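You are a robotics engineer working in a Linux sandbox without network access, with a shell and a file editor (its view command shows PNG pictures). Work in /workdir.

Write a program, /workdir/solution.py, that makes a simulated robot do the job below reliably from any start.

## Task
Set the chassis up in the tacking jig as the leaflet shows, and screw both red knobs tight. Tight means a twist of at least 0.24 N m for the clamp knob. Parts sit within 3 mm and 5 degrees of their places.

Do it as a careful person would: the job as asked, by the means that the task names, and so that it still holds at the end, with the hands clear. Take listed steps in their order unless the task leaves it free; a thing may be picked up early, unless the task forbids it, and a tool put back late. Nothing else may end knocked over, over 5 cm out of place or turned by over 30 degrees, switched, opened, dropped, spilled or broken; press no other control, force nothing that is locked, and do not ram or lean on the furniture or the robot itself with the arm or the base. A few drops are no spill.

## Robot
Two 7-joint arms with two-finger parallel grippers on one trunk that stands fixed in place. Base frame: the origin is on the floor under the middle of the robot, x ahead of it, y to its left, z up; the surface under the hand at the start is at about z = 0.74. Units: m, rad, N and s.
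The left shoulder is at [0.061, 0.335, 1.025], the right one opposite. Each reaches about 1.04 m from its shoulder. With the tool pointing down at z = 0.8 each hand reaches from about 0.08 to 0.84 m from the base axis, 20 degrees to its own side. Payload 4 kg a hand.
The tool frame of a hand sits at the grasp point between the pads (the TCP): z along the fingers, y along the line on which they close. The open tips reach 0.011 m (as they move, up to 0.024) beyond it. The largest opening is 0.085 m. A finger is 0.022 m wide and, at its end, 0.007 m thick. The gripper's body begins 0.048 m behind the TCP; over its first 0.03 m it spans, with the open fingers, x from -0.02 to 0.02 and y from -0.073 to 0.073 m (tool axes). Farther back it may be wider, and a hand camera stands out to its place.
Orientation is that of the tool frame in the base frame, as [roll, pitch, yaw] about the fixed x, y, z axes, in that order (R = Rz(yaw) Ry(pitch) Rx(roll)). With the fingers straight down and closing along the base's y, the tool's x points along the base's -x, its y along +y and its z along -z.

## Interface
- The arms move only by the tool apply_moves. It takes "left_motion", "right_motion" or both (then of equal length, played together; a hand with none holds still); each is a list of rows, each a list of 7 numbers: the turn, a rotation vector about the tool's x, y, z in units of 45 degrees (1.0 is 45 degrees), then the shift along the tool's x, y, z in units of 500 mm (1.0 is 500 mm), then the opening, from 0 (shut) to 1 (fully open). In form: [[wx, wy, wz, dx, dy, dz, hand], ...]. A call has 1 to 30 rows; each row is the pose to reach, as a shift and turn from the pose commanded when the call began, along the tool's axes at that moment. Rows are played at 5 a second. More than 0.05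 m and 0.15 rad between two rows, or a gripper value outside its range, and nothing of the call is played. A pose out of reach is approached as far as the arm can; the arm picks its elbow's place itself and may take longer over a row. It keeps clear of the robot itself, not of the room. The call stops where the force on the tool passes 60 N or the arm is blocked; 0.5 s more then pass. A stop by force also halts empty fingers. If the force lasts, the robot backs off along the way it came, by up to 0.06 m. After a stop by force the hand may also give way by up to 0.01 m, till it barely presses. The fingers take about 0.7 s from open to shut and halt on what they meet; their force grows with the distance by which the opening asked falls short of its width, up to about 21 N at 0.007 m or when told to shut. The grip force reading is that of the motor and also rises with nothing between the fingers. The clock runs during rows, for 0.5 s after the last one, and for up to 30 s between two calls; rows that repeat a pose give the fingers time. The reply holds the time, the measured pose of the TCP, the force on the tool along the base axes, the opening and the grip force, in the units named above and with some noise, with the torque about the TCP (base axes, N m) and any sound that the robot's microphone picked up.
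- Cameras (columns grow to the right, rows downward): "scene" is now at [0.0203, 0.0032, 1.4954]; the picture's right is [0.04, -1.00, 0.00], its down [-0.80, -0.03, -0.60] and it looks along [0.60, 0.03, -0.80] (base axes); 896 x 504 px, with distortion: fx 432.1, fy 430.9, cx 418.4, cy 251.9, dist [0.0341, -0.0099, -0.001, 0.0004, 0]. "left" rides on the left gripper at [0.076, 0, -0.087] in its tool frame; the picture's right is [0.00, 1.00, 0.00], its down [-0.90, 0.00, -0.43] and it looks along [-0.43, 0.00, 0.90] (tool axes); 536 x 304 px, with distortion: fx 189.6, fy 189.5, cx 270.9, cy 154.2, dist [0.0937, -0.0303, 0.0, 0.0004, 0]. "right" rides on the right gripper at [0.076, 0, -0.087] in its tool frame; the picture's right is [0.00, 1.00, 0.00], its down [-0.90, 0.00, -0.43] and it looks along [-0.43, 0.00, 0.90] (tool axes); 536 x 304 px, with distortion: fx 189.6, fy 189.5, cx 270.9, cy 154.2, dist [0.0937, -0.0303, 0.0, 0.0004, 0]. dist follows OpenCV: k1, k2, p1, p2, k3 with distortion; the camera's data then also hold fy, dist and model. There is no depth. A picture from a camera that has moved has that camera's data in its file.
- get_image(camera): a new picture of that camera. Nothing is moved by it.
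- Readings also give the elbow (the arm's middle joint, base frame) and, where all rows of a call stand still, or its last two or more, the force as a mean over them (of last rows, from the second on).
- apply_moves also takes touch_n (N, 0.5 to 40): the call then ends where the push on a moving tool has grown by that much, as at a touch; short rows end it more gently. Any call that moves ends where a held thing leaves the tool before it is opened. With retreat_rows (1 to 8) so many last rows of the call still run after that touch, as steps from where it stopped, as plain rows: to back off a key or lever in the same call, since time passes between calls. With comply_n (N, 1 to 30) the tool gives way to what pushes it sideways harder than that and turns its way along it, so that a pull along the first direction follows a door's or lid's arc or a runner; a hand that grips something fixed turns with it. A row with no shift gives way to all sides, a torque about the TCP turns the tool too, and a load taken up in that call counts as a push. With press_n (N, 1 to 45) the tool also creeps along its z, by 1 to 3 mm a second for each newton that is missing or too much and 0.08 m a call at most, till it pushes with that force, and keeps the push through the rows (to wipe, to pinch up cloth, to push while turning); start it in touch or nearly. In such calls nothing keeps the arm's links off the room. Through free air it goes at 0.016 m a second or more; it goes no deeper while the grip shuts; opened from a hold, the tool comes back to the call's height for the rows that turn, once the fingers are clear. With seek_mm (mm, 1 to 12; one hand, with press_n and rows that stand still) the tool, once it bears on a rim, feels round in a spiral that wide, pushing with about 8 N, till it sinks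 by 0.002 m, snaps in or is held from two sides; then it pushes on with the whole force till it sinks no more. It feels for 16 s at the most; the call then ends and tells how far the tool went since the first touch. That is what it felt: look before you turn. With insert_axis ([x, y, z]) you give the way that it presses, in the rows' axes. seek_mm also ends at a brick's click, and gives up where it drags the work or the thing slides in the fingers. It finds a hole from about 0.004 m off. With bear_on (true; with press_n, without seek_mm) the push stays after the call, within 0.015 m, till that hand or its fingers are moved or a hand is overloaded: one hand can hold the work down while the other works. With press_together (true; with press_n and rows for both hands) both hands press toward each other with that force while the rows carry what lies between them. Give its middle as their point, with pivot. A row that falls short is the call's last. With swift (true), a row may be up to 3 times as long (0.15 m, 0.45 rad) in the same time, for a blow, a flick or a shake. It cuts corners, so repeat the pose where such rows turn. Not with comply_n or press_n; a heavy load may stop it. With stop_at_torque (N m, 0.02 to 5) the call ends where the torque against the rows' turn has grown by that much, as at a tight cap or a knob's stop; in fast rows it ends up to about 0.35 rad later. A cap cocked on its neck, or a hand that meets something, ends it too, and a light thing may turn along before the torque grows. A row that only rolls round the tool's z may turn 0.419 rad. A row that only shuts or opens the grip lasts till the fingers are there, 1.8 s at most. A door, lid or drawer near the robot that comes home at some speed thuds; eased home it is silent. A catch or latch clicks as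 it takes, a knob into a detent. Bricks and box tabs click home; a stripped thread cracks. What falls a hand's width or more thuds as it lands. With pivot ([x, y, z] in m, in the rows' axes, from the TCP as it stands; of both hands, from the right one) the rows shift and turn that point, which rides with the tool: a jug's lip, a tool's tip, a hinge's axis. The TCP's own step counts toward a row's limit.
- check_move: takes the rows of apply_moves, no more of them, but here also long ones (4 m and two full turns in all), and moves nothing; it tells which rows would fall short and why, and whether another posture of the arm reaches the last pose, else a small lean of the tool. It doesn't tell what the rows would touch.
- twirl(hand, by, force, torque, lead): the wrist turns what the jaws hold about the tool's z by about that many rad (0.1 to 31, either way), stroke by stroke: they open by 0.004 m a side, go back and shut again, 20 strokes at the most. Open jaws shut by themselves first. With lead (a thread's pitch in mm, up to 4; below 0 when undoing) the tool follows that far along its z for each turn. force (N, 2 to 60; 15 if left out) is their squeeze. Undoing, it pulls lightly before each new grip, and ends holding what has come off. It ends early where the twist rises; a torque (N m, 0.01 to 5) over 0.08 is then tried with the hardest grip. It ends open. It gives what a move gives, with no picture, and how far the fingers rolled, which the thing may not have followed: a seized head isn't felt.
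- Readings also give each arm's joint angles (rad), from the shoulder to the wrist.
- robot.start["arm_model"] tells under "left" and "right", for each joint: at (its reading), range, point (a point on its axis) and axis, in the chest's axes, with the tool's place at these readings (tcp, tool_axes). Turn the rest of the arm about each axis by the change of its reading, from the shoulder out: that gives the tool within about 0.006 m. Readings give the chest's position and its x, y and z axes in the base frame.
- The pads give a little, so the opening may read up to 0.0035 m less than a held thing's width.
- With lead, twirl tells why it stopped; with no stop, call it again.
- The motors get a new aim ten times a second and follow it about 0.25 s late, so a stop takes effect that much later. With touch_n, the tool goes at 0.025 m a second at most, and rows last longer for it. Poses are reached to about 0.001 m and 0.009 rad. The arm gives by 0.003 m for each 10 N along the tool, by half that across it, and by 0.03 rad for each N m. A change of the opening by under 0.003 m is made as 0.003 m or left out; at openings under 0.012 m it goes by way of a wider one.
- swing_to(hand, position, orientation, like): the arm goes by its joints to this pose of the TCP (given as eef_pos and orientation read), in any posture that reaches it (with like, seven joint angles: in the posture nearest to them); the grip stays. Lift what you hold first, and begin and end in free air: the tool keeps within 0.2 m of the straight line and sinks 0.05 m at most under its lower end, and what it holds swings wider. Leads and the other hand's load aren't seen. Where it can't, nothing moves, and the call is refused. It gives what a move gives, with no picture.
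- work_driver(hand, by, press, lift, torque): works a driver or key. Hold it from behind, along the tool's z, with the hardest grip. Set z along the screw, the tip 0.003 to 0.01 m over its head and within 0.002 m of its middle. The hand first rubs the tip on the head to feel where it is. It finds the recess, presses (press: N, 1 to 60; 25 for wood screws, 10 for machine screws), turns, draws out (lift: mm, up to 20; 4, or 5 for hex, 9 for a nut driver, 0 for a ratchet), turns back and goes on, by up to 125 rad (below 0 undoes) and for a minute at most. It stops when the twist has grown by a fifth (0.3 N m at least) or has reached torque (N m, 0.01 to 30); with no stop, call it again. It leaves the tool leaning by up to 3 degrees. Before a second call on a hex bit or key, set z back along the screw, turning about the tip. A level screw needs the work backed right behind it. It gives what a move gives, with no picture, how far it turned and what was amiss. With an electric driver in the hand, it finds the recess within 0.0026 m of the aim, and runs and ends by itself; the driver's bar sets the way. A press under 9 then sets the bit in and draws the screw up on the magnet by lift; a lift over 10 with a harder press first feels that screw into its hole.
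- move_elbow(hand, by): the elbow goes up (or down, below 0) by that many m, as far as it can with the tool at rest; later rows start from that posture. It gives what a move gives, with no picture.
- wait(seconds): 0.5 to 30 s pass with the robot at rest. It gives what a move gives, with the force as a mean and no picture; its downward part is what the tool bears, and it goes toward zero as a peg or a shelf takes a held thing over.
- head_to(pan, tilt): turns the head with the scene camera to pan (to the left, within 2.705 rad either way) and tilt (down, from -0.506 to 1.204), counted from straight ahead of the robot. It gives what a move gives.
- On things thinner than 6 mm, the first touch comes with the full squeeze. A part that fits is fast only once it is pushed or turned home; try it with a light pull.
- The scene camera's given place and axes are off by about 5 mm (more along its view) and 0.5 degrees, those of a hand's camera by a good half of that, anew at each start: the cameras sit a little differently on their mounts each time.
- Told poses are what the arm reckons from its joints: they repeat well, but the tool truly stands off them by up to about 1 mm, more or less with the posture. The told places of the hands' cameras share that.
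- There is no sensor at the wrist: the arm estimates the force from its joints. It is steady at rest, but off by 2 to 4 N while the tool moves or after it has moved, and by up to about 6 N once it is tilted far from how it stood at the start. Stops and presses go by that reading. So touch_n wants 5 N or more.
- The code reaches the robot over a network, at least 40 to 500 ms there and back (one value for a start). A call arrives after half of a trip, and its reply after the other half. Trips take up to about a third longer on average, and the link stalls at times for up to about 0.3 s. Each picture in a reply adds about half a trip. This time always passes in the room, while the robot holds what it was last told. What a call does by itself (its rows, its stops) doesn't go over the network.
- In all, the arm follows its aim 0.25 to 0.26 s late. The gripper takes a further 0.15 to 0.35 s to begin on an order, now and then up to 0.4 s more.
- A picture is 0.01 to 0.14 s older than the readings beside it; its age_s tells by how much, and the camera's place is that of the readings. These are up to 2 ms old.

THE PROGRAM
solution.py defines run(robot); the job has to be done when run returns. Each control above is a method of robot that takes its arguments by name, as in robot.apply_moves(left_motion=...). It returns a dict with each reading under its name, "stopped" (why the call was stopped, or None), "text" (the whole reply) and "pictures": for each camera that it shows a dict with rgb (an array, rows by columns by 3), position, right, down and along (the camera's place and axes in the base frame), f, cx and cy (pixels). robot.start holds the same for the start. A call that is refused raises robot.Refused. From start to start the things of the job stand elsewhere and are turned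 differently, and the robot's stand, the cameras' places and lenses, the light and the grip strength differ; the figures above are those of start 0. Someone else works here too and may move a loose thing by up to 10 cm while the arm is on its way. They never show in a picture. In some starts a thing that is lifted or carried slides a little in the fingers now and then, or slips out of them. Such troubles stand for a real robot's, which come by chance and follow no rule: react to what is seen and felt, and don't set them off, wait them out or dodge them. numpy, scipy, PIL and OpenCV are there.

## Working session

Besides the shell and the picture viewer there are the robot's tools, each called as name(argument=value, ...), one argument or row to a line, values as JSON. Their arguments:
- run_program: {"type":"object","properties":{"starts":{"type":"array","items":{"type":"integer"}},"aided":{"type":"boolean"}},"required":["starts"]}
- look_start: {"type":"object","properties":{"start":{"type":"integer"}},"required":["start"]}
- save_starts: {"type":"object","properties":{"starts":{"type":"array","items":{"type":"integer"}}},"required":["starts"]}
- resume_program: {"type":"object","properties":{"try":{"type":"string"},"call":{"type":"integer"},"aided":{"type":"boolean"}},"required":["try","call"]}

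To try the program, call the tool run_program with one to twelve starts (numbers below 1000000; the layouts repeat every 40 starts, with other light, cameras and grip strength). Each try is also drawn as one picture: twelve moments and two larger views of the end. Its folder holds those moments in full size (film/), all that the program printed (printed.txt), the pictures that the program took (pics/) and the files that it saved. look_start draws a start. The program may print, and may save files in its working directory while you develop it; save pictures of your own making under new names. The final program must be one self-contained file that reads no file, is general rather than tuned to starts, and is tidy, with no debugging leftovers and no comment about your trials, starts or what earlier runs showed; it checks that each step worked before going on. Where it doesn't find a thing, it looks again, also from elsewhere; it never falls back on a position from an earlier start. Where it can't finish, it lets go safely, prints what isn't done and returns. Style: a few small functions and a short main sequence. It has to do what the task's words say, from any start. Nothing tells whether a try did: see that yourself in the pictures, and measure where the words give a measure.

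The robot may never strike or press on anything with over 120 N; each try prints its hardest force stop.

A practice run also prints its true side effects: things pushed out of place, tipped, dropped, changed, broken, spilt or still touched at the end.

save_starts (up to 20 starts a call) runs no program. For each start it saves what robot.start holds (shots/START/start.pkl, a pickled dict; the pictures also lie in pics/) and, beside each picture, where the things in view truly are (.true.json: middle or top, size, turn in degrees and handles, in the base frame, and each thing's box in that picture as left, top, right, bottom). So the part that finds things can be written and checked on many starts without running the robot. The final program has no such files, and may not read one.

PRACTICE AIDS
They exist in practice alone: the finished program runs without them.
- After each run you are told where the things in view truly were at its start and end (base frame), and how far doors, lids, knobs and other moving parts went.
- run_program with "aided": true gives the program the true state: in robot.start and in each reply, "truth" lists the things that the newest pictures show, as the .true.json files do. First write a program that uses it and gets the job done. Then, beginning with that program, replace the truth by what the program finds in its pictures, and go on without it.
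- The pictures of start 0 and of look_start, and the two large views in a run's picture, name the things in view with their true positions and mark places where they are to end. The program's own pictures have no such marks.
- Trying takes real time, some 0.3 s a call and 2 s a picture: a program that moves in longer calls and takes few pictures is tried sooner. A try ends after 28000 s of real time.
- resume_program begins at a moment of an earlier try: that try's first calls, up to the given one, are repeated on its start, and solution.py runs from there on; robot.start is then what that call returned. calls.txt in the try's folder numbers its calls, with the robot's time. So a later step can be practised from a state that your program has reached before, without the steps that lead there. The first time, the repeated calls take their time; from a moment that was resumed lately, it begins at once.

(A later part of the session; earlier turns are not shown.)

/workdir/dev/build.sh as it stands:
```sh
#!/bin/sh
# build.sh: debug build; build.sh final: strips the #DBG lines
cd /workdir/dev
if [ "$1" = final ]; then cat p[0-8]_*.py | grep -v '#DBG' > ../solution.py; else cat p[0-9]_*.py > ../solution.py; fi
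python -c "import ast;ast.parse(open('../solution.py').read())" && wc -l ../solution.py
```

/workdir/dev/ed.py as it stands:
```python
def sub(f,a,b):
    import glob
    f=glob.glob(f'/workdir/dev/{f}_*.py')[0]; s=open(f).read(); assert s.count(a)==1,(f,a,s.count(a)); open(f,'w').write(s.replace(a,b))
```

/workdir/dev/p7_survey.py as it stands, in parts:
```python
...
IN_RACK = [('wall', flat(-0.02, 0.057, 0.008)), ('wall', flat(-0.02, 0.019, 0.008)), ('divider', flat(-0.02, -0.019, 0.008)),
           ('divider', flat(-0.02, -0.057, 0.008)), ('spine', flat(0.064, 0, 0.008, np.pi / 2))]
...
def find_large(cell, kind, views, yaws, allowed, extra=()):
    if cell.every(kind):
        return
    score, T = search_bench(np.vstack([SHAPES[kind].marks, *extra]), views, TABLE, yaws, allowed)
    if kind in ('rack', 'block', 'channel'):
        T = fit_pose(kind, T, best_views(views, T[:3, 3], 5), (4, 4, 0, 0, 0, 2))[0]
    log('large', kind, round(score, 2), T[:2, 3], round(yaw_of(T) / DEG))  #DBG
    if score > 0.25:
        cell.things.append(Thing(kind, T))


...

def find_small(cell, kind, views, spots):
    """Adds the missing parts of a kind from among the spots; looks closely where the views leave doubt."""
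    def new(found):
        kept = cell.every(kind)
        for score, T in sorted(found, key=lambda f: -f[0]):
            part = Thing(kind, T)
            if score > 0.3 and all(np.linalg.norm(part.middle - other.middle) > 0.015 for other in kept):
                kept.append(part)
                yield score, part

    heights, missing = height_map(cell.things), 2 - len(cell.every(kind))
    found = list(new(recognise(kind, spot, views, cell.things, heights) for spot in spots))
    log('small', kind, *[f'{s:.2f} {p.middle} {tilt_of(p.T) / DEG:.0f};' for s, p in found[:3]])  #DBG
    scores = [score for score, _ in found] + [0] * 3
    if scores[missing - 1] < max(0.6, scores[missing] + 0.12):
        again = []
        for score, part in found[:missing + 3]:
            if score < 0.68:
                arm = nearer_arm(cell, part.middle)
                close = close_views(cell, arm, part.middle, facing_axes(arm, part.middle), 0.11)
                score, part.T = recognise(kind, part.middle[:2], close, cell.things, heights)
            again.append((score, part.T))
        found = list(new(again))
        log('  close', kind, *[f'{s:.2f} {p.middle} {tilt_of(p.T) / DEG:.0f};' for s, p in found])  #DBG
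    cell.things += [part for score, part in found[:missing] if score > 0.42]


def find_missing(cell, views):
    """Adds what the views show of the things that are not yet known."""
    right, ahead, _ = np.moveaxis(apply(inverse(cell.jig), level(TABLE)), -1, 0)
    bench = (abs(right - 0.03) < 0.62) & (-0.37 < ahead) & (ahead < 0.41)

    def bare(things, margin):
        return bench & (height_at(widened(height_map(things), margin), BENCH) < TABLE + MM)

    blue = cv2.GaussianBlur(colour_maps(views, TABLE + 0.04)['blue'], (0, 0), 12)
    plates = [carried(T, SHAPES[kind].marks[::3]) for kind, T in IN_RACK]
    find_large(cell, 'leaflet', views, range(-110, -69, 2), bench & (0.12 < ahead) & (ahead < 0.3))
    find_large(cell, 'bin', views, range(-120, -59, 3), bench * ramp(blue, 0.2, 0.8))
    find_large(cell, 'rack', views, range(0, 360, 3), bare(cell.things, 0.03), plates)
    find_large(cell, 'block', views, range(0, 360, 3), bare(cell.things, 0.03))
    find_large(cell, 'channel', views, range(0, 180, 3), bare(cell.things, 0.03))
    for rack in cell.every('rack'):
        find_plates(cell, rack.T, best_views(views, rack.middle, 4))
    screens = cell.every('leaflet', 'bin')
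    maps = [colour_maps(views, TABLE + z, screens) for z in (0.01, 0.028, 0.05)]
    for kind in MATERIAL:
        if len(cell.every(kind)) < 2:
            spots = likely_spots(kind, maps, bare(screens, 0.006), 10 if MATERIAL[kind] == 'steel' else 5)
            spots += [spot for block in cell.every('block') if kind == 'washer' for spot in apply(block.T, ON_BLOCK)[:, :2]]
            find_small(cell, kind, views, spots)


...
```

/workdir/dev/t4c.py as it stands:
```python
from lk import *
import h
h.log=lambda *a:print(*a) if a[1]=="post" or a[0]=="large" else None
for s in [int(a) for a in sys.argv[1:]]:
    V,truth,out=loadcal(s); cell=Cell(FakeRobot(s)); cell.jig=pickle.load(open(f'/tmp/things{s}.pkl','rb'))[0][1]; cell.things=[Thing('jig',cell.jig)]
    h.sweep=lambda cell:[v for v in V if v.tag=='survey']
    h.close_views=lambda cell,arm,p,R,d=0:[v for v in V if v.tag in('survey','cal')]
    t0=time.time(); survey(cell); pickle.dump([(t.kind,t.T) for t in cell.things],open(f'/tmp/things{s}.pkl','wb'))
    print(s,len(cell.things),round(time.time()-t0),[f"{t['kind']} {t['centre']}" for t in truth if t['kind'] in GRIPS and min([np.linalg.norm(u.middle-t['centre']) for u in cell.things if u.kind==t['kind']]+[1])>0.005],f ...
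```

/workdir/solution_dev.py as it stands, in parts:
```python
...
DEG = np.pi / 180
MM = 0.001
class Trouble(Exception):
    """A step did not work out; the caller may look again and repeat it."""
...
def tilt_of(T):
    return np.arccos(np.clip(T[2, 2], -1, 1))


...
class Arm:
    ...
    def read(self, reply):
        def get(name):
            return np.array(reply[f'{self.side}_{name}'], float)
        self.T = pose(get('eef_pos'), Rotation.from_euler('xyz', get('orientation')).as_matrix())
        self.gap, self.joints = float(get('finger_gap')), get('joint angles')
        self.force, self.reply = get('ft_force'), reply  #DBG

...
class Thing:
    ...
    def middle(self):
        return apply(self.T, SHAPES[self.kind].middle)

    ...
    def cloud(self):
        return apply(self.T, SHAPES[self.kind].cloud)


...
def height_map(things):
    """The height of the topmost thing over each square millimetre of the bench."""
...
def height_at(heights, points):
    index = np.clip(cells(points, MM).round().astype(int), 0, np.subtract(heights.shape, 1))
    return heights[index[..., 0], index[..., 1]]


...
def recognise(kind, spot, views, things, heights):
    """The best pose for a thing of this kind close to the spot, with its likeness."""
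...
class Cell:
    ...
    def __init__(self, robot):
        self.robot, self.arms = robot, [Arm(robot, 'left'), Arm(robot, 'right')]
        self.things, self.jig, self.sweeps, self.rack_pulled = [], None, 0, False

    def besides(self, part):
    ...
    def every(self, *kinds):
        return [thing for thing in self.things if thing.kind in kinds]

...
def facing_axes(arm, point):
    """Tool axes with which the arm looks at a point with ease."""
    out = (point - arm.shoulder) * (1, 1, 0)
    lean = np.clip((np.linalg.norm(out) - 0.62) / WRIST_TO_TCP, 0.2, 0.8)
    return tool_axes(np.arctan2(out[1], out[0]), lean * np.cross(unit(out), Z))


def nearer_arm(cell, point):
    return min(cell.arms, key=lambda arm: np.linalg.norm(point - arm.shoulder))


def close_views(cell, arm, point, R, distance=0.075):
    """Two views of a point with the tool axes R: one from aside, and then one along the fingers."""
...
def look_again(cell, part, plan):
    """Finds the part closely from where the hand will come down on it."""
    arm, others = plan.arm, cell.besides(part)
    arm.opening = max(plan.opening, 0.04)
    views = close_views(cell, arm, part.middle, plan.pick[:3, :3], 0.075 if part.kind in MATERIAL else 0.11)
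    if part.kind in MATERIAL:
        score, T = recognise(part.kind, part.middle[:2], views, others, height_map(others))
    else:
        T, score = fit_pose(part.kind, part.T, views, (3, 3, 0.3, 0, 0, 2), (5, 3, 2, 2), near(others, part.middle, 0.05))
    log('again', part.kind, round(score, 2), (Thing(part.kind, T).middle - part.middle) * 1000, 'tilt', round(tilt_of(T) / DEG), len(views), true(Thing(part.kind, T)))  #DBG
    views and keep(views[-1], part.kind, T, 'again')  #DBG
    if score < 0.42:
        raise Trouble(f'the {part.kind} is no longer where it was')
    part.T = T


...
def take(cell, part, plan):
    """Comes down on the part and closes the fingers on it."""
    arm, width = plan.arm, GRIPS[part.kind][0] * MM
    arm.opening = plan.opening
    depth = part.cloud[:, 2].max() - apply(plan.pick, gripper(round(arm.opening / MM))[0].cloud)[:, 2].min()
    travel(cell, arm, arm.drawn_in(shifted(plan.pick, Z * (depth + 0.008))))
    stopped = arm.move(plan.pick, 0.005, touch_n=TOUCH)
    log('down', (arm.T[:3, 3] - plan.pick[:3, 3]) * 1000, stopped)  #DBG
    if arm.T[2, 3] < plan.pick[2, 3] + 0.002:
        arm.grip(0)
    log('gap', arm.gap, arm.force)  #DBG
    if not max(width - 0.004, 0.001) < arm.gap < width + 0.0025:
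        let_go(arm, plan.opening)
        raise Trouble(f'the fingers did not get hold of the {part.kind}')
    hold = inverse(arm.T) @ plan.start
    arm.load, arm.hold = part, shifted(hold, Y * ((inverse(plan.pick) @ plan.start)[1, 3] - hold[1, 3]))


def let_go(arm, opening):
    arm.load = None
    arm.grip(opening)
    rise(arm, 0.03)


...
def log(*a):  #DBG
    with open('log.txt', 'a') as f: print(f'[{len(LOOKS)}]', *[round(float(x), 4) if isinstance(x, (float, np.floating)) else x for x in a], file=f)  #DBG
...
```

View /workdir/v/a.png

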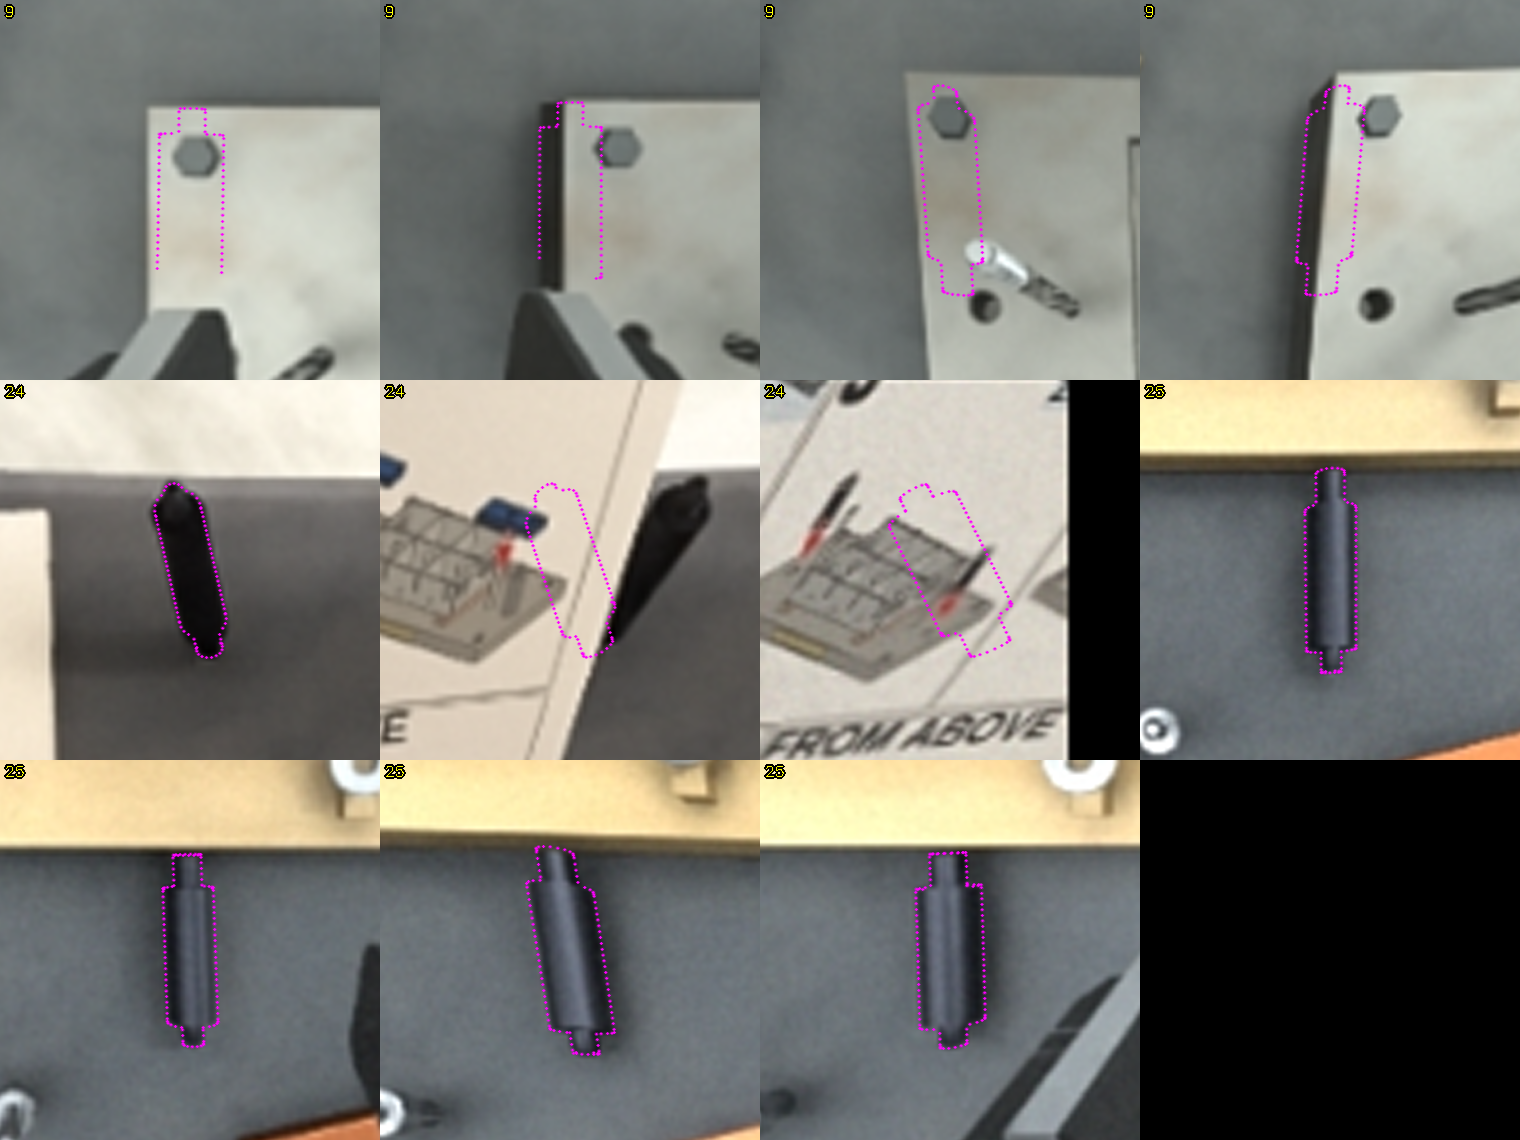

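```bash
cd /workdir/dev; cat > /tmp/e3.py <<'E'
from ed import sub
a=open('p7_survey.py').read()
i,j=a.index("def find_small("),a.index("def find_missing(")
a=a[:i]+'''def credible(cell, kind, finds, heights):
    """The distinct parts among (likeness, pose) finds, as (trust, likeness, part), the most trusted first.

    Few parts lie on their side, none is buried in another thing, and a hand may have found nothing there before.
    """
    rated, kept = [], cell.every(kind)
    for score, T in finds:
        part = Thing(kind, T)
        missed = any(np.linalg.norm(part.middle - spot) < 0.01 for spot in cell.empty_spots)
        if score > 0.3 and np.mean(part.cloud[:, 2] > height_at(heights, part.cloud) - MM) > 0.4:
            rated.append((score - 0.1 * (abs(T[2, 2]) < 0.5) - 0.2 * missed, score, part))
    for trust, score, part in sorted(rated, key=lambda find: -find[0]):
        if all(np.linalg.norm(part.middle - other.middle) > 0.015 for other in kept):
            kept.append(part)
            yield trust, score, part


def find_small(cell, kind, views, spots):
    """Adds the missing parts of a kind from among the spots; looks closely where the views leave doubt."""
    heights, missing = height_map(cell.things), 2 - len(cell.every(kind))
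    found = list(credible(cell, kind, [recognise(kind, spot, views, cell.things, heights) for spot in spots], heights))
    log('small', kind, *[f'{s:.2f} {p.middle} {tilt_of(p.T) / DEG:.0f};' for s, _, p in found[:3]])  #DBG
    trusts = [trust for trust, _, _ in found] + [0] * 3
    if trusts[missing - 1] < max(0.6, trusts[missing] + 0.12):
        finds = []
        for trust, score, part in found[:missing + 2]:
            if trust < 0.7:
                arm = nearer_arm(cell, part.middle)
                close = close_views(cell, arm, part.middle, facing_axes(arm, part.middle), 0.11)
                score, part.T = recognise(kind, part.middle[:2], close, cell.things, heights)
            finds.append((score, part.T))
        found = list(credible(cell, kind, finds, heights))
        log('  close', kind, *[f'{s:.2f} {p.middle} {tilt_of(p.T) / DEG:.0f};' for s, _, p in found])  #DBG
    cell.things += [part for _, score, part in found if score > 0.42][:missing]


'''+a[j:]
open('p7_survey.py','w').write(a)
sub('p7',"    if score > 0.25:\n","    if score > (0.15 if kind in ('leaflet', 'bin') else 0.33):\n")
sub('p7',"for kind, T in IN_RACK]\n    find_large","for kind, T in IN_RACK if not cell.every(kind)]\n    find_large")
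sub('p6',"        self.things, self.jig, self.sweeps, self.rack_pulled = [], None, 0, False\n","        self.things, self.jig, self.empty_spots = [], None, []\n        self.sweeps, self.rack_pulled = 0, False\n")
sub('p8',"""    if score < 0.42:
""","""    if score < 0.42:
        cell.empty_spots.append(part.middle)
""")
sub('p8',"""        let_go(arm, plan.opening)
        raise Trouble(f'the fingers""","""        cell.empty_spots.append(part.middle)
        let_go(arm, plan.opening)
        raise Trouble(f'the fingers""")
E
PYTHONPATH=. python /tmp/e3.py; ./build.sh;  (python t4c.py 9 22 > /tmp/a.txt 2>&1 & python t4c.py 24 18 > /tmp/b.txt 2>&1; wait; cat /tmp/a.txt /tmp/b.txt | grep -v large)
```

```text
1506 ../solution.py
small post 0.75 [0.782 0.154 0.774] 0; 0.55 [ 0.729 -0.091  0.774] 0;
  close post 0.75 [0.782 0.154 0.774] 0; 0.55 [ 0.729 -0.091  0.774] 0;
9 25 52 []
small post 0.74 [0.813 0.059 0.774] 0; 0.67 [ 0.775 -0.345  0.774] 0;
22 25 44 []
small post 0.83 [ 1.017 -0.308  0.774] 0; 0.77 [ 0.799 -0.184  0.774] 0; 0.68 [ 1.045 -0.301  0.748] 86;
  close post 0.83 [ 1.017 -0.308  0.774] 0; 0.77 [ 0.799 -0.184  0.774] 0; 0.36 [ 1.033 -0.304  0.774] 0; 0.28 [ 0.97  -0.48   0.749] 90;
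24 25 56 []
small post 0.85 [ 0.438 -0.191  0.774] 0; 0.81 [ 0.481 -0.136  0.774] 0; 0.30 [ 0.898 -0.539  0.749] 90;
18 25 48 []
```

run_program(
  starts=[0,2,5,7,9,10,15,18,22,24,25,26],
  aided=true,
)

```text
start 0: the program ran to its end; ended at 29 s after 9 calls; force stops 0; side effects: none; picture: runs/015_start0/film.png
truly, at the start (base frame, m): chassis channel middle [0.443, 0.077, 0.76], turned -54.0 degrees; spine plate middle [0.707, 0.312, 0.767], turned -115.0 degrees; vented end wall middle [0.655, 0.399, 0.767], turned -25.0 degrees; arched divider middle [0.623, 0.33, 0.767], turned -25.0 degrees; arched divider middle [0.607, 0.295, 0.767], turned -25.0 degrees; vented end wall middle [0.639, 0.365, 0.767], turned -25.0 degrees; copper backing bar middle [0.479, -0.293, 0.746], turned 93.0 degrees; locating pin middle [0.603, -0.289, 0.762], turned 177.0 degrees; weld boss middle [0.587, 0.103, 0.768], turned -177.0 degrees; heel post middle [0.561, -0.276, 0.775], turned 84.0 degrees; clamp strap middle [0.514, -0.208, 0.745], turned -122.0 degrees; thick washer middle [0.664, -0.264, 0.768], turned -96.0 degrees; copper backing bar middle [0.909, -0.309, 0.746], turned -176.0 degrees; locating pin middle [0.527, -0.386, 0.762], turned -28.0 degrees; weld boss middle [0.587, 0.034, 0.768], turned -148.0 degrees; heel post middle [0.787, -0.031, 0.775], turned -7.0 degrees
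truly, at the end (base frame, m): chassis channel middle [0.443, 0.077, 0.76], turned -54.0 degrees; spine plate middle [0.707, 0.312, 0.767], turned -115.0 degrees; vented end wall middle [0.655, 0.399, 0.767], turned -25.0 degrees; arched divider middle [0.623, 0.33, 0.767], turned -25.0 degrees; arched divider middle [0.607, 0.295, 0.767], turned -25.0 degrees; vented end wall middle [0.639, 0.365, 0.767], turned -25.0 degrees; copper backing bar middle [0.479, -0.293, 0.746], turned 93.0 degrees; locating pin middle [0.603, -0.289, 0.762], turned 177.0 degrees; weld boss middle [0.587, 0.103, 0.768], turned -177.0 degrees; heel post middle [0.561, -0.276, 0.775], turned 84.0 degrees; clamp strap middle [0.514, -0.208, 0.745], turned -122.0 degrees; thick washer middle [0.664, -0.264, 0.768], turned -96.0 degrees; copper backing bar middle [0.909, -0.309, 0.746], turned -176.0 degrees; locating pin middle [0.527, -0.386, 0.762], turned -28.0 degrees; weld boss middle [0.587, 0.034, 0.768], turned -148.0 degrees; heel post middle [0.787, -0.031, 0.775], turned -7.0 degrees
CRASH
Not in place: bar, bar, pin, pin, channel, boss, boss, wall, wall, divider, divider, spine, post, post, strap, strap, washer, washer, knob, knob
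placed 0 jig False

start 2: the program ran to its end; ended at 31 s after 9 calls; force stops 0; side effects: none; picture: runs/015_start2/film.png
truly, at the start (base frame, m): chassis channel middle [0.442, 0.14, 0.76], turned 168.0 degrees; spine plate middle [0.748, 0.335, 0.767], turned -74.0 degrees; vented end wall middle [0.651, 0.366, 0.767], turned 16.0 degrees; arched divider middle [0.673, 0.293, 0.767], turned 16.0 degrees; arched divider middle [0.683, 0.257, 0.767], turned 16.0 degrees; vented end wall middle [0.662, 0.33, 0.767], turned 16.0 degrees; copper backing bar middle [0.791, 0.003, 0.746], turned -29.0 degrees; locating pin middle [0.538, -0.15, 0.762], turned 46.0 degrees; weld boss middle [0.561, -0.303, 0.748], turned 153.0 degrees; heel post middle [0.812, -0.083, 0.775], turned 98.0 degrees; clamp strap middle [0.627, -0.273, 0.745], turned -66.0 degrees; thick washer middle [0.749, -0.326, 0.768], turned -90.0 degrees; copper backing bar middle [0.483, -0.007, 0.746], turned 32.0 degrees; locating pin middle [0.811, -0.443, 0.762], turned 155.0 degrees; weld boss middle [0.681, -0.245, 0.748], turned -156.0 degrees; heel post middle [0.823, -0.158, 0.775], turned -88.0 degrees
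truly, at the end (base frame, m): chassis channel middle [0.442, 0.14, 0.76], turned 168.0 degrees; spine plate middle [0.748, 0.335, 0.767], turned -74.0 degrees; vented end wall middle [0.651, 0.366, 0.767], turned 16.0 degrees; arched divider middle [0.673, 0.293, 0.767], turned 16.0 degrees; arched divider middle [0.683, 0.257, 0.767], turned 16.0 degrees; vented end wall middle [0.662, 0.33, 0.767], turned 16.0 degrees; copper backing bar middle [0.791, 0.003, 0.746], turned -29.0 degrees; locating pin middle [0.538, -0.15, 0.762], turned 46.0 degrees; weld boss middle [0.561, -0.303, 0.748], turned 153.0 degrees; heel post middle [0.812, -0.083, 0.775], turned 98.0 degrees; clamp strap middle [0.627, -0.273, 0.745], turned -66.0 degrees; thick washer middle [0.749, -0.326, 0.768], turned -90.0 degrees; copper backing bar middle [0.483, -0.007, 0.746], turned 32.0 degrees; locating pin middle [0.811, -0.443, 0.762], turned 155.0 degrees; weld boss middle [0.681, -0.245, 0.748], turned -156.0 degrees; heel post middle [0.823, -0.158, 0.775], turned -88.0 degrees
CRASH
Not in place: bar, bar, pin, pin, channel, boss, boss, wall, wall, divider, divider, spine, post, post, strap, strap, washer, washer, knob, knob
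placed 0 jig False

start 5: the program ran to its end; ended at 35 s after 9 calls; force stops 0; side effects: none; picture: runs/015_start5/film.png
truly, at the start (base frame, m): chassis channel middle [0.416, 0.31, 0.76], turned 85.0 degrees; spine plate middle [0.73, 0.354, 0.767], turned -103.0 degrees; vented end wall middle [0.661, 0.429, 0.767], turned -13.0 degrees; arched divider middle [0.644, 0.355, 0.767], turned -13.0 degrees; arched divider middle [0.635, 0.318, 0.767], turned -13.0 degrees; vented end wall middle [0.653, 0.392, 0.767], turned -13.0 degrees; copper backing bar middle [0.856, -0.301, 0.746], turned -169.0 degrees; locating pin middle [0.634, -0.158, 0.748], turned 30.0 degrees; weld boss middle [0.827, -0.312, 0.748], turned -77.0 degrees; heel post middle [0.767, 0.089, 0.775], turned -161.0 degrees; clamp strap middle [0.586, -0.31, 0.745], turned -64.0 degrees; thick washer middle [0.701, -0.265, 0.768], turned -87.0 degrees; copper backing bar middle [0.535, -0.17, 0.746], turned 132.0 degrees; locating pin middle [0.917, -0.183, 0.762], turned -78.0 degrees; weld boss middle [0.724, -0.383, 0.748], turned 41.0 degrees; heel post middle [0.618, -0.166, 0.775], turned -62.0 degrees
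truly, at the end (base frame, m): chassis channel middle [0.416, 0.31, 0.76], turned 85.0 degrees; spine plate middle [0.73, 0.354, 0.767], turned -103.0 degrees; vented end wall middle [0.661, 0.429, 0.767], turned -13.0 degrees; arched divider middle [0.644, 0.355, 0.767], turned -13.0 degrees; arched divider middle [0.635, 0.318, 0.767], turned -13.0 degrees; vented end wall middle [0.653, 0.392, 0.767], turned -13.0 degrees; copper backing bar middle [0.856, -0.301, 0.746], turned -169.0 degrees; locating pin middle [0.634, -0.158, 0.748], turned 30.0 degrees; weld boss middle [0.827, -0.312, 0.748], turned -77.0 degrees; heel post middle [0.767, 0.089, 0.775], turned -161.0 degrees; clamp strap middle [0.586, -0.31, 0.745], turned -64.0 degrees; thick washer middle [0.701, -0.265, 0.768], turned -87.0 degrees; copper backing bar middle [0.535, -0.17, 0.746], turned 132.0 degrees; locating pin middle [0.917, -0.183, 0.762], turned -78.0 degrees; weld boss middle [0.724, -0.383, 0.748], turned 41.0 degrees; heel post middle [0.618, -0.166, 0.775], turned -62.0 degrees
CRASH
Not in place: bar, bar, pin, pin, channel, boss, boss, wall, wall, divider, divider, spine, post, post, strap, strap, washer, washer, knob, knob
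placed 0 jig False

start 7: the program ran to its end; ended at 31 s after 9 calls; force stops 0; side effects: none; picture: runs/015_start7/film.png
truly, at the start (base frame, m): chassis channel middle [0.393, 0.097, 0.76], turned -154.0 degrees; spine plate middle [0.74, 0.284, 0.767], turned -68.0 degrees; vented end wall middle [0.641, 0.305, 0.767], turned 22.0 degrees; arched divider middle [0.669, 0.234, 0.767], turned 22.0 degrees; arched divider middle [0.684, 0.199, 0.767], turned 22.0 degrees; vented end wall middle [0.655, 0.269, 0.767], turned 22.0 degrees; copper backing bar middle [0.941, -0.352, 0.746], turned -141.0 degrees; locating pin middle [0.866, -0.308, 0.762], turned -53.0 degrees; weld boss middle [0.41, -0.328, 0.748], turned -176.0 degrees; heel post middle [0.78, -0.177, 0.775], turned 147.0 degrees; clamp strap middle [0.434, -0.24, 0.745], turned -157.0 degrees; thick washer middle [0.641, -0.393, 0.768], turned -70.0 degrees; copper backing bar middle [0.767, -0.057, 0.746], turned 166.0 degrees; locating pin middle [0.693, -0.555, 0.762], turned -112.0 degrees; weld boss middle [0.49, -0.259, 0.748], turned 22.0 degrees; heel post middle [0.802, -0.346, 0.775], turned -32.0 degrees
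truly, at the end (base frame, m): chassis channel middle [0.393, 0.097, 0.76], turned -154.0 degrees; spine plate middle [0.74, 0.284, 0.767], turned -68.0 degrees; vented end wall middle [0.641, 0.305, 0.767], turned 22.0 degrees; arched divider middle [0.669, 0.234, 0.767], turned 22.0 degrees; arched divider middle [0.684, 0.199, 0.767], turned 22.0 degrees; vented end wall middle [0.655, 0.269, 0.767], turned 22.0 degrees; copper backing bar middle [0.941, -0.352, 0.746], turned -141.0 degrees; locating pin middle [0.866, -0.308, 0.762], turned -53.0 degrees; weld boss middle [0.41, -0.328, 0.748], turned -176.0 degrees; heel post middle [0.78, -0.177, 0.775], turned 147.0 degrees; clamp strap middle [0.434, -0.24, 0.745], turned -157.0 degrees; thick washer middle [0.641, -0.393, 0.768], turned -70.0 degrees; copper backing bar middle [0.767, -0.057, 0.746], turned 166.0 degrees; locating pin middle [0.693, -0.555, 0.762], turned -112.0 degrees; weld boss middle [0.49, -0.259, 0.748], turned 22.0 degrees; heel post middle [0.802, -0.346, 0.775], turned -32.0 degrees
CRASH
Not in place: bar, bar, pin, pin, channel, boss, boss, wall, wall, divider, divider, spine, post, post, strap, strap, washer, washer, knob, knob
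placed 0 jig False

start 9: the program ran to its end; ended at 28 s after 9 calls; force stops 0; side effects: none; picture: runs/015_start9/film.png
truly, at the start (base frame, m): chassis channel middle [0.373, 0.108, 0.76], turned 47.0 degrees; spine plate middle [0.734, 0.406, 0.767], turned -123.0 degrees; vented end wall middle [0.695, 0.499, 0.767], turned -33.0 degrees; arched divider middle [0.654, 0.436, 0.767], turned -33.0 degrees; arched divider middle [0.633, 0.404, 0.767], turned -33.0 degrees; vented end wall middle [0.674, 0.468, 0.767], turned -33.0 degrees; copper backing bar middle [0.425, -0.028, 0.746], turned -103.0 degrees; locating pin middle [0.492, 0.114, 0.748], turned 90.0 degrees; weld boss middle [0.543, -0.328, 0.748], turned 2.0 degrees; heel post middle [0.782, 0.156, 0.775], turned 1.0 degrees; clamp strap middle [0.424, -0.105, 0.745], turned 32.0 degrees; thick washer middle [0.692, -0.237, 0.768], turned -86.0 degrees; copper backing bar middle [0.6, -0.258, 0.746], turned 16.0 degrees; locating pin middle [0.311, -0.158, 0.762], turned 77.0 degrees; weld boss middle [0.651, 0.147, 0.768], turned 26.0 degrees; heel post middle [0.729, -0.09, 0.775], turned 73.0 degrees
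truly, at the end (base frame, m): chassis channel middle [0.373, 0.108, 0.76], turned 47.0 degrees; spine plate middle [0.734, 0.406, 0.767], turned -123.0 degrees; vented end wall middle [0.695, 0.499, 0.767], turned -33.0 degrees; arched divider middle [0.654, 0.436, 0.767], turned -33.0 degrees; arched divider middle [0.633, 0.404, 0.767], turned -33.0 degrees; vented end wall middle [0.674, 0.468, 0.767], turned -33.0 degrees; copper backing bar middle [0.425, -0.028, 0.746], turned -103.0 degrees; locating pin middle [0.492, 0.114, 0.748], turned 90.0 degrees; weld boss middle [0.543, -0.328, 0.748], turned 2.0 degrees; heel post middle [0.782, 0.156, 0.775], turned 1.0 degrees; clamp strap middle [0.424, -0.105, 0.745], turned 32.0 degrees; thick washer middle [0.692, -0.237, 0.768], turned -86.0 degrees; copper backing bar middle [0.6, -0.258, 0.746], turned 16.0 degrees; locating pin middle [0.311, -0.158, 0.762], turned 77.0 degrees; weld boss middle [0.651, 0.147, 0.768], turned 26.0 degrees; heel post middle [0.729, -0.09, 0.775], turned 73.0 degrees
CRASH
Not in place: bar, bar, pin, pin, channel, boss, boss, wall, wall, divider, divider, spine, post, post, strap, strap, washer, washer, knob, knob
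placed 0 jig False

start 10: the program ran to its end; ended at 29 s after 9 calls; force stops 0; side effects: none; picture: runs/015_start10/film.png
truly, at the start (base frame, m): chassis channel middle [0.513, 0.224, 0.76], turned 92.0 degrees; spine plate middle [0.789, 0.344, 0.767], turned -79.0 degrees; vented end wall middle [0.696, 0.384, 0.767], turned 11.0 degrees; arched divider middle [0.71, 0.31, 0.767], turned 11.0 degrees; arched divider middle [0.717, 0.272, 0.767], turned 11.0 degrees; vented end wall middle [0.703, 0.347, 0.767], turned 11.0 degrees; copper backing bar middle [0.483, -0.062, 0.746], turned -102.0 degrees; locating pin middle [0.532, 0.067, 0.762], turned 97.0 degrees; weld boss middle [0.648, 0.071, 0.765], turned 44.0 degrees; heel post middle [0.92, -0.355, 0.775], turned 3.0 degrees; clamp strap middle [0.516, -0.296, 0.745], turned -147.0 degrees; thick washer middle [0.749, -0.326, 0.768], turned -90.0 degrees; copper backing bar middle [0.537, -0.173, 0.746], turned -132.0 degrees; locating pin middle [0.564, -0.442, 0.762], turned 145.0 degrees; weld boss middle [0.648, -0.041, 0.768], turned 120.0 degrees; heel post middle [0.608, -0.488, 0.775], turned 148.0 degrees
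truly, at the end (base frame, m): chassis channel middle [0.513, 0.224, 0.76], turned 92.0 degrees; spine plate middle [0.789, 0.344, 0.767], turned -79.0 degrees; vented end wall middle [0.696, 0.384, 0.767], turned 11.0 degrees; arched divider middle [0.71, 0.31, 0.767], turned 11.0 degrees; arched divider middle [0.717, 0.272, 0.767], turned 11.0 degrees; vented end wall middle [0.703, 0.347, 0.767], turned 11.0 degrees; copper backing bar middle [0.483, -0.062, 0.746], turned -102.0 degrees; locating pin middle [0.532, 0.067, 0.762], turned 97.0 degrees; weld boss middle [0.648, 0.071, 0.765], turned 44.0 degrees; heel post middle [0.92, -0.355, 0.775], turned 3.0 degrees; clamp strap middle [0.516, -0.296, 0.745], turned -147.0 degrees; thick washer middle [0.749, -0.326, 0.768], turned -90.0 degrees; copper backing bar middle [0.537, -0.173, 0.746], turned -132.0 degrees; locating pin middle [0.564, -0.442, 0.762], turned 145.0 degrees; weld boss middle [0.648, -0.041, 0.768], turned 120.0 degrees; heel post middle [0.608, -0.488, 0.775], turned 148.0 degrees
CRASH
Not in place: bar, bar, pin, pin, channel, boss, boss, wall, wall, divider, divider, spine, post, post, strap, strap, washer, washer, knob, knob
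placed 0 jig False

start 15: the program ran to its end; ended at 30 s after 9 calls; force stops 0; side effects: none; picture: runs/015_start15/film.png
truly, at the start (base frame, m): chassis channel middle [0.368, 0.248, 0.76], turned -31.0 degrees; spine plate middle [0.718, 0.344, 0.767], turned -93.0 degrees; vented end wall middle [0.637, 0.405, 0.767], turned -3.0 degrees; arched divider middle [0.633, 0.329, 0.767], turned -3.0 degrees; arched divider middle [0.631, 0.291, 0.767], turned -3.0 degrees; vented end wall middle [0.635, 0.367, 0.767], turned -3.0 degrees; copper backing bar middle [0.547, -0.225, 0.746], turned 124.0 degrees; locating pin middle [0.568, -0.415, 0.762], turned 66.0 degrees; weld boss middle [0.763, -0.318, 0.766], turned 105.0 degrees; heel post middle [0.581, -0.461, 0.775], turned 129.0 degrees; clamp strap middle [0.54, -0.343, 0.745], turned 38.0 degrees; thick washer middle [0.678, -0.252, 0.768], turned -84.0 degrees; copper backing bar middle [0.438, -0.026, 0.746], turned -7.0 degrees; locating pin middle [0.382, -0.415, 0.762], turned 112.0 degrees; weld boss middle [0.468, -0.227, 0.748], turned -98.0 degrees; heel post middle [0.716, -0.406, 0.775], turned -129.0 degrees
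truly, at the end (base frame, m): chassis channel middle [0.368, 0.248, 0.76], turned -31.0 degrees; spine plate middle [0.718, 0.344, 0.767], turned -93.0 degrees; vented end wall middle [0.637, 0.405, 0.767], turned -3.0 degrees; arched divider middle [0.633, 0.329, 0.767], turned -3.0 degrees; arched divider middle [0.631, 0.291, 0.767], turned -3.0 degrees; vented end wall middle [0.635, 0.367, 0.767], turned -3.0 degrees; copper backing bar middle [0.547, -0.225, 0.746], turned 124.0 degrees; locating pin middle [0.568, -0.415, 0.762], turned 66.0 degrees; weld boss middle [0.763, -0.318, 0.766], turned 105.0 degrees; heel post middle [0.581, -0.461, 0.775], turned 129.0 degrees; clamp strap middle [0.54, -0.343, 0.745], turned 38.0 degrees; thick washer middle [0.678, -0.252, 0.768], turned -84.0 degrees; copper backing bar middle [0.438, -0.026, 0.746], turned -7.0 degrees; locating pin middle [0.382, -0.415, 0.762], turned 112.0 degrees; weld boss middle [0.468, -0.227, 0.748], turned -98.0 degrees; heel post middle [0.716, -0.406, 0.775], turned -129.0 degrees
CRASH
Not in place: bar, bar, pin, pin, channel, boss, boss, wall, wall, divider, divider, spine, post, post, strap, strap, washer, washer, knob, knob
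placed 0 jig False

start 18: the program ran to its end; ended at 30 s after 9 calls; force stops 0; side effects: none; picture: runs/015_start18/film.png
truly, at the start (base frame, m): chassis channel middle [0.397, 0.1, 0.76], turned -141.0 degrees; spine plate middle [0.792, 0.286, 0.767], turned -83.0 degrees; vented end wall middle [0.702, 0.333, 0.767], turned 7.0 degrees; arched divider middle [0.711, 0.257, 0.767], turned 7.0 degrees; arched divider middle [0.715, 0.22, 0.767], turned 7.0 degrees; vented end wall middle [0.706, 0.295, 0.767], turned 7.0 degrees; copper backing bar middle [0.388, -0.141, 0.746], turned 79.0 degrees; locating pin middle [0.493, -0.456, 0.762], turned -149.0 degrees; weld boss middle [0.483, -0.249, 0.748], turned 78.0 degrees; heel post middle [0.481, -0.136, 0.775], turned -20.0 degrees; clamp strap middle [0.373, -0.341, 0.745], turned 118.0 degrees; thick washer middle [0.699, -0.376, 0.768], turned -90.0 degrees; copper backing bar middle [0.757, -0.169, 0.746], turned -16.0 degrees; locating pin middle [0.678, -0.238, 0.767], turned 154.0 degrees; weld boss middle [0.558, -0.296, 0.748], turned -166.0 degrees; heel post middle [0.439, -0.192, 0.775], turned -10.0 degrees
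truly, at the end (base frame, m): chassis channel middle [0.397, 0.1, 0.76], turned -141.0 degrees; spine plate middle [0.792, 0.286, 0.767], turned -83.0 degrees; vented end wall middle [0.702, 0.333, 0.767], turned 7.0 degrees; arched divider middle [0.711, 0.257, 0.767], turned 7.0 degrees; arched divider middle [0.715, 0.22, 0.767], turned 7.0 degrees; vented end wall middle [0.706, 0.295, 0.767], turned 7.0 degrees; copper backing bar middle [0.388, -0.141, 0.746], turned 79.0 degrees; locating pin middle [0.493, -0.456, 0.762], turned -149.0 degrees; weld boss middle [0.483, -0.249, 0.748], turned 78.0 degrees; heel post middle [0.481, -0.136, 0.775], turned -20.0 degrees; clamp strap middle [0.373, -0.341, 0.745], turned 118.0 degrees; thick washer middle [0.699, -0.376, 0.768], turned -90.0 degrees; copper backing bar middle [0.757, -0.169, 0.746], turned -16.0 degrees; locating pin middle [0.678, -0.238, 0.767], turned 154.0 degrees; weld boss middle [0.558, -0.296, 0.748], turned -166.0 degrees; heel post middle [0.439, -0.192, 0.775], turned -10.0 degrees
CRASH
Not in place: bar, bar, pin, pin, channel, boss, boss, wall, wall, divider, divider, spine, post, post, strap, strap, washer, washer, knob, knob
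placed 0 jig False

start 22: the program ran to its end; ended at 30 s after 9 calls; force stops 0; side effects: none; picture: runs/015_start22/film.png
truly, at the start (base frame, m): chassis channel middle [0.494, 0.316, 0.76], turned 178.0 degrees; spine plate middle [0.826, 0.45, 0.767], turned -89.0 degrees; vented end wall middle [0.741, 0.506, 0.767], turned 1.0 degrees; arched divider middle [0.743, 0.43, 0.767], turned 1.0 degrees; arched divider middle [0.743, 0.392, 0.767], turned 1.0 degrees; vented end wall middle [0.742, 0.468, 0.767], turned 1.0 degrees; copper backing bar middle [0.529, 0.18, 0.746], turned 143.0 degrees; locating pin middle [0.792, 0.296, 0.762], turned 153.0 degrees; weld boss middle [0.604, -0.252, 0.748], turned -128.0 degrees; heel post middle [0.774, -0.344, 0.775], turned -36.0 degrees; clamp strap middle [0.535, -0.206, 0.745], turned 119.0 degrees; thick washer middle [0.773, -0.213, 0.768], turned -78.0 degrees; copper backing bar middle [0.679, -0.426, 0.746], turned 94.0 degrees; locating pin middle [0.516, 0.076, 0.762], turned 39.0 degrees; weld boss middle [0.744, -0.003, 0.768], turned 138.0 degrees; heel post middle [0.812, 0.059, 0.775], turned 131.0 degrees
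truly, at the end (base frame, m): chassis channel middle [0.494, 0.316, 0.76], turned 178.0 degrees; spine plate middle [0.826, 0.45, 0.767], turned -89.0 degrees; vented end wall middle [0.741, 0.506, 0.767], turned 1.0 degrees; arched divider middle [0.743, 0.43, 0.767], turned 1.0 degrees; arched divider middle [0.743, 0.392, 0.767], turned 1.0 degrees; vented end wall middle [0.742, 0.468, 0.767], turned 1.0 degrees; copper backing bar middle [0.529, 0.18, 0.746], turned 143.0 degrees; locating pin middle [0.792, 0.296, 0.762], turned 153.0 degrees; weld boss middle [0.604, -0.252, 0.748], turned -128.0 degrees; heel post middle [0.774, -0.344, 0.775], turned -36.0 degrees; clamp strap middle [0.535, -0.206, 0.745], turned 119.0 degrees; thick washer middle [0.773, -0.213, 0.768], turned -78.0 degrees; copper backing bar middle [0.679, -0.426, 0.746], turned 94.0 degrees; locating pin middle [0.516, 0.076, 0.762], turned 39.0 degrees; weld boss middle [0.744, -0.003, 0.768], turned 138.0 degrees; heel post middle [0.812, 0.059, 0.775], turned 131.0 degrees
CRASH
Not in place: bar, bar, pin, pin, channel, boss, boss, wall, wall, divider, divider, spine, post, post, strap, strap, washer, washer, knob, knob
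placed 0 jig False

start 24: the program ran to its end; ended at 31 s after 9 calls; force stops 0; side effects: none; picture: runs/015_start24/film.png
truly, at the start (base frame, m): chassis channel middle [0.415, 0.072, 0.76], turned 23.0 degrees; spine plate middle [0.838, 0.335, 0.767], turned -93.0 degrees; vented end wall middle [0.757, 0.396, 0.767], turned -3.0 degrees; arched divider middle [0.753, 0.32, 0.767], turned -3.0 degrees; arched divider middle [0.751, 0.282, 0.767], turned -3.0 degrees; vented end wall middle [0.755, 0.358, 0.767], turned -3.0 degrees; copper backing bar middle [0.694, -0.47, 0.746], turned -81.0 degrees; locating pin middle [0.701, -0.217, 0.767], turned -162.0 degrees; weld boss middle [0.582, 0.064, 0.748], turned 89.0 degrees; heel post middle [0.799, -0.184, 0.775], turned -60.0 degrees; clamp strap middle [0.571, -0.244, 0.745], turned 72.0 degrees; thick washer middle [0.719, -0.348, 0.768], turned -98.0 degrees; copper backing bar middle [0.491, -0.056, 0.746], turned -110.0 degrees; locating pin middle [0.636, -0.389, 0.762], turned -178.0 degrees; weld boss middle [0.544, -0.337, 0.748], turned -154.0 degrees; heel post middle [1.016, -0.308, 0.775], turned 38.0 degrees
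truly, at the end (base frame, m): chassis channel middle [0.415, 0.072, 0.76], turned 23.0 degrees; spine plate middle [0.838, 0.335, 0.767], turned -93.0 degrees; vented end wall middle [0.757, 0.396, 0.767], turned -3.0 degrees; arched divider middle [0.753, 0.32, 0.767], turned -3.0 degrees; arched divider middle [0.751, 0.282, 0.767], turned -3.0 degrees; vented end wall middle [0.755, 0.358, 0.767], turned -3.0 degrees; copper backing bar middle [0.694, -0.47, 0.746], turned -81.0 degrees; locating pin middle [0.701, -0.217, 0.767], turned -162.0 degrees; weld boss middle [0.582, 0.064, 0.748], turned 89.0 degrees; heel post middle [0.799, -0.184, 0.775], turned -60.0 degrees; clamp strap middle [0.571, -0.244, 0.745], turned 72.0 degrees; thick washer middle [0.719, -0.348, 0.768], turned -98.0 degrees; copper backing bar middle [0.491, -0.056, 0.746], turned -110.0 degrees; locating pin middle [0.636, -0.389, 0.762], turned -178.0 degrees; weld boss middle [0.544, -0.337, 0.748], turned -154.0 degrees; heel post middle [1.016, -0.308, 0.775], turned 38.0 degrees
CRASH
Not in place: bar, bar, pin, pin, channel, boss, boss, wall, wall, divider, divider, spine, post, post, strap, strap, washer, washer, knob, knob
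placed 0 jig False

start 25: the program ran to its end; ended at 29 s after 9 calls; force stops 0; side effects: none; picture: runs/015_start25/film.png
truly, at the start (base frame, m): chassis channel middle [0.391, 0.395, 0.76], turned -96.0 degrees; spine plate middle [0.754, 0.379, 0.767], turned -94.0 degrees; vented end wall middle [0.673, 0.442, 0.767], turned -4.0 degrees; arched divider middle [0.669, 0.366, 0.767], turned -4.0 degrees; arched divider middle [0.666, 0.328, 0.767], turned -4.0 degrees; vented end wall middle [0.671, 0.404, 0.767], turned -4.0 degrees; copper backing bar middle [0.569, -0.244, 0.746], turned -166.0 degrees; locating pin middle [0.898, -0.188, 0.762], turned -167.0 degrees; weld boss middle [0.475, -0.333, 0.76], turned -6.0 degrees; heel post middle [0.813, -0.199, 0.775], turned -160.0 degrees; clamp strap middle [0.48, 0.013, 0.745], turned -168.0 degrees; thick washer middle [0.699, -0.226, 0.768], turned -90.0 degrees; copper backing bar middle [0.447, -0.346, 0.746], turned -73.0 degrees; locating pin middle [0.577, -0.109, 0.762], turned 167.0 degrees; weld boss middle [0.656, -0.023, 0.768], turned -179.0 degrees; heel post middle [0.633, -0.171, 0.749], turned -88.0 degrees
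truly, at the end (base frame, m): chassis channel middle [0.391, 0.395, 0.76], turned -96.0 degrees; spine plate middle [0.754, 0.379, 0.767], turned -94.0 degrees; vented end wall middle [0.673, 0.442, 0.767], turned -4.0 degrees; arched divider middle [0.669, 0.366, 0.767], turned -4.0 degrees; arched divider middle [0.666, 0.328, 0.767], turned -4.0 degrees; vented end wall middle [0.671, 0.404, 0.767], turned -4.0 degrees; copper backing bar middle [0.569, -0.244, 0.746], turned -166.0 degrees; locating pin middle [0.898, -0.188, 0.762], turned -167.0 degrees; weld boss middle [0.475, -0.333, 0.76], turned -6.0 degrees; heel post middle [0.813, -0.199, 0.775], turned -160.0 degrees; clamp strap middle [0.48, 0.013, 0.745], turned -168.0 degrees; thick washer middle [0.699, -0.226, 0.768], turned -90.0 degrees; copper backing bar middle [0.447, -0.346, 0.746], turned -73.0 degrees; locating pin middle [0.577, -0.109, 0.762], turned 167.0 degrees; weld boss middle [0.656, -0.023, 0.768], turned -179.0 degrees; heel post middle [0.633, -0.171, 0.749], turned -88.0 degrees
CRASH
Not in place: bar, bar, pin, pin, channel, boss, boss, wall, wall, divider, divider, spine, post, post, strap, strap, washer, washer, knob, knob
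placed 0 jig False

start 26: the program ran to its end; ended at 33 s after 9 calls; force stops 0; side effects: none; picture: runs/015_start26/film.png
truly, at the start (base frame, m): chassis channel middle [0.537, 0.27, 0.76], turned -80.0 degrees; spine plate middle [0.812, 0.266, 0.767], turned -94.0 degrees; vented end wall middle [0.732, 0.329, 0.767], turned -4.0 degrees; arched divider middle [0.727, 0.253, 0.767], turned -4.0 degrees; arched divider middle [0.724, 0.215, 0.767], turned -4.0 degrees; vented end wall middle [0.73, 0.291, 0.767], turned -4.0 degrees; copper backing bar middle [0.473, -0.021, 0.746], turned -150.0 degrees; locating pin middle [0.79, -0.16, 0.762], turned 91.0 degrees; weld boss middle [0.576, 0.022, 0.764], turned -173.0 degrees; heel post middle [0.479, -0.171, 0.775], turned 109.0 degrees; clamp strap middle [0.358, -0.092, 0.745], turned -101.0 degrees; thick washer middle [0.699, -0.376, 0.768], turned -90.0 degrees; copper backing bar middle [0.547, -0.332, 0.746], turned -103.0 degrees; locating pin middle [0.719, -0.533, 0.762], turned -70.0 degrees; weld boss middle [0.479, -0.128, 0.748], turned 120.0 degrees; heel post middle [0.812, -0.412, 0.775], turned 113.0 degrees
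truly, at the end (base frame, m): chassis channel middle [0.537, 0.27, 0.76], turned -80.0 degrees; spine plate middle [0.812, 0.266, 0.767], turned -94.0 degrees; vented end wall middle [0.732, 0.329, 0.767], turned -4.0 degrees; arched divider middle [0.727, 0.253, 0.767], turned -4.0 degrees; arched divider middle [0.724, 0.215, 0.767], turned -4.0 degrees; vented end wall middle [0.73, 0.291, 0.767], turned -4.0 degrees; copper backing bar middle [0.473, -0.021, 0.746], turned -150.0 degrees; locating pin middle [0.79, -0.16, 0.762], turned 91.0 degrees; weld boss middle [0.576, 0.022, 0.764], turned -173.0 degrees; heel post middle [0.479, -0.171, 0.775], turned 109.0 degrees; clamp strap middle [0.358, -0.092, 0.745], turned -101.0 degrees; thick washer middle [0.699, -0.376, 0.768], turned -90.0 degrees; copper backing bar middle [0.547, -0.332, 0.746], turned -103.0 degrees; locating pin middle [0.719, -0.533, 0.762], turned -70.0 degrees; weld boss middle [0.479, -0.128, 0.748], turned 120.0 degrees; heel post middle [0.812, -0.412, 0.775], turned 113.0 degrees
CRASH
Not in place: bar, bar, pin, pin, channel, boss, boss, wall, wall, divider, divider, spine, post, post, strap, strap, washer, washer, knob, knob
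placed 0 jig False
```

```bash
cd /workdir; tail -n 14 runs/015_start0/log.txt; rm -rf runs/015_start* runs/014_start*; df -h /workdir | tail -1
```

```text
  File "solution.py", line 1500, in look
    v = plain(arm); v.index = len(LOOKS)  #DBG
  File "solution.py", line 561, in look
    self.read(reply)
    ~~~~~~~~~^^^^^^^
  File "solution.py", line 479, in read
    self.T = pose(get('eef_pos'), Rotation.from_euler('xyz', get('orientation')).as_matrix())
                  ~~~^^^^^^^^^^^
  File "solution.py", line 478, in get
    return np.array(reply[f'{self.side}_{name}'], float)
                    ~~~~~^^^^^^^^^^^^^^^^^^^^^^^
KeyError: 'left_eef_pos'

[0] END 27 cpu 1
/dev/vda        252G  2.7G   79G   4% /
```

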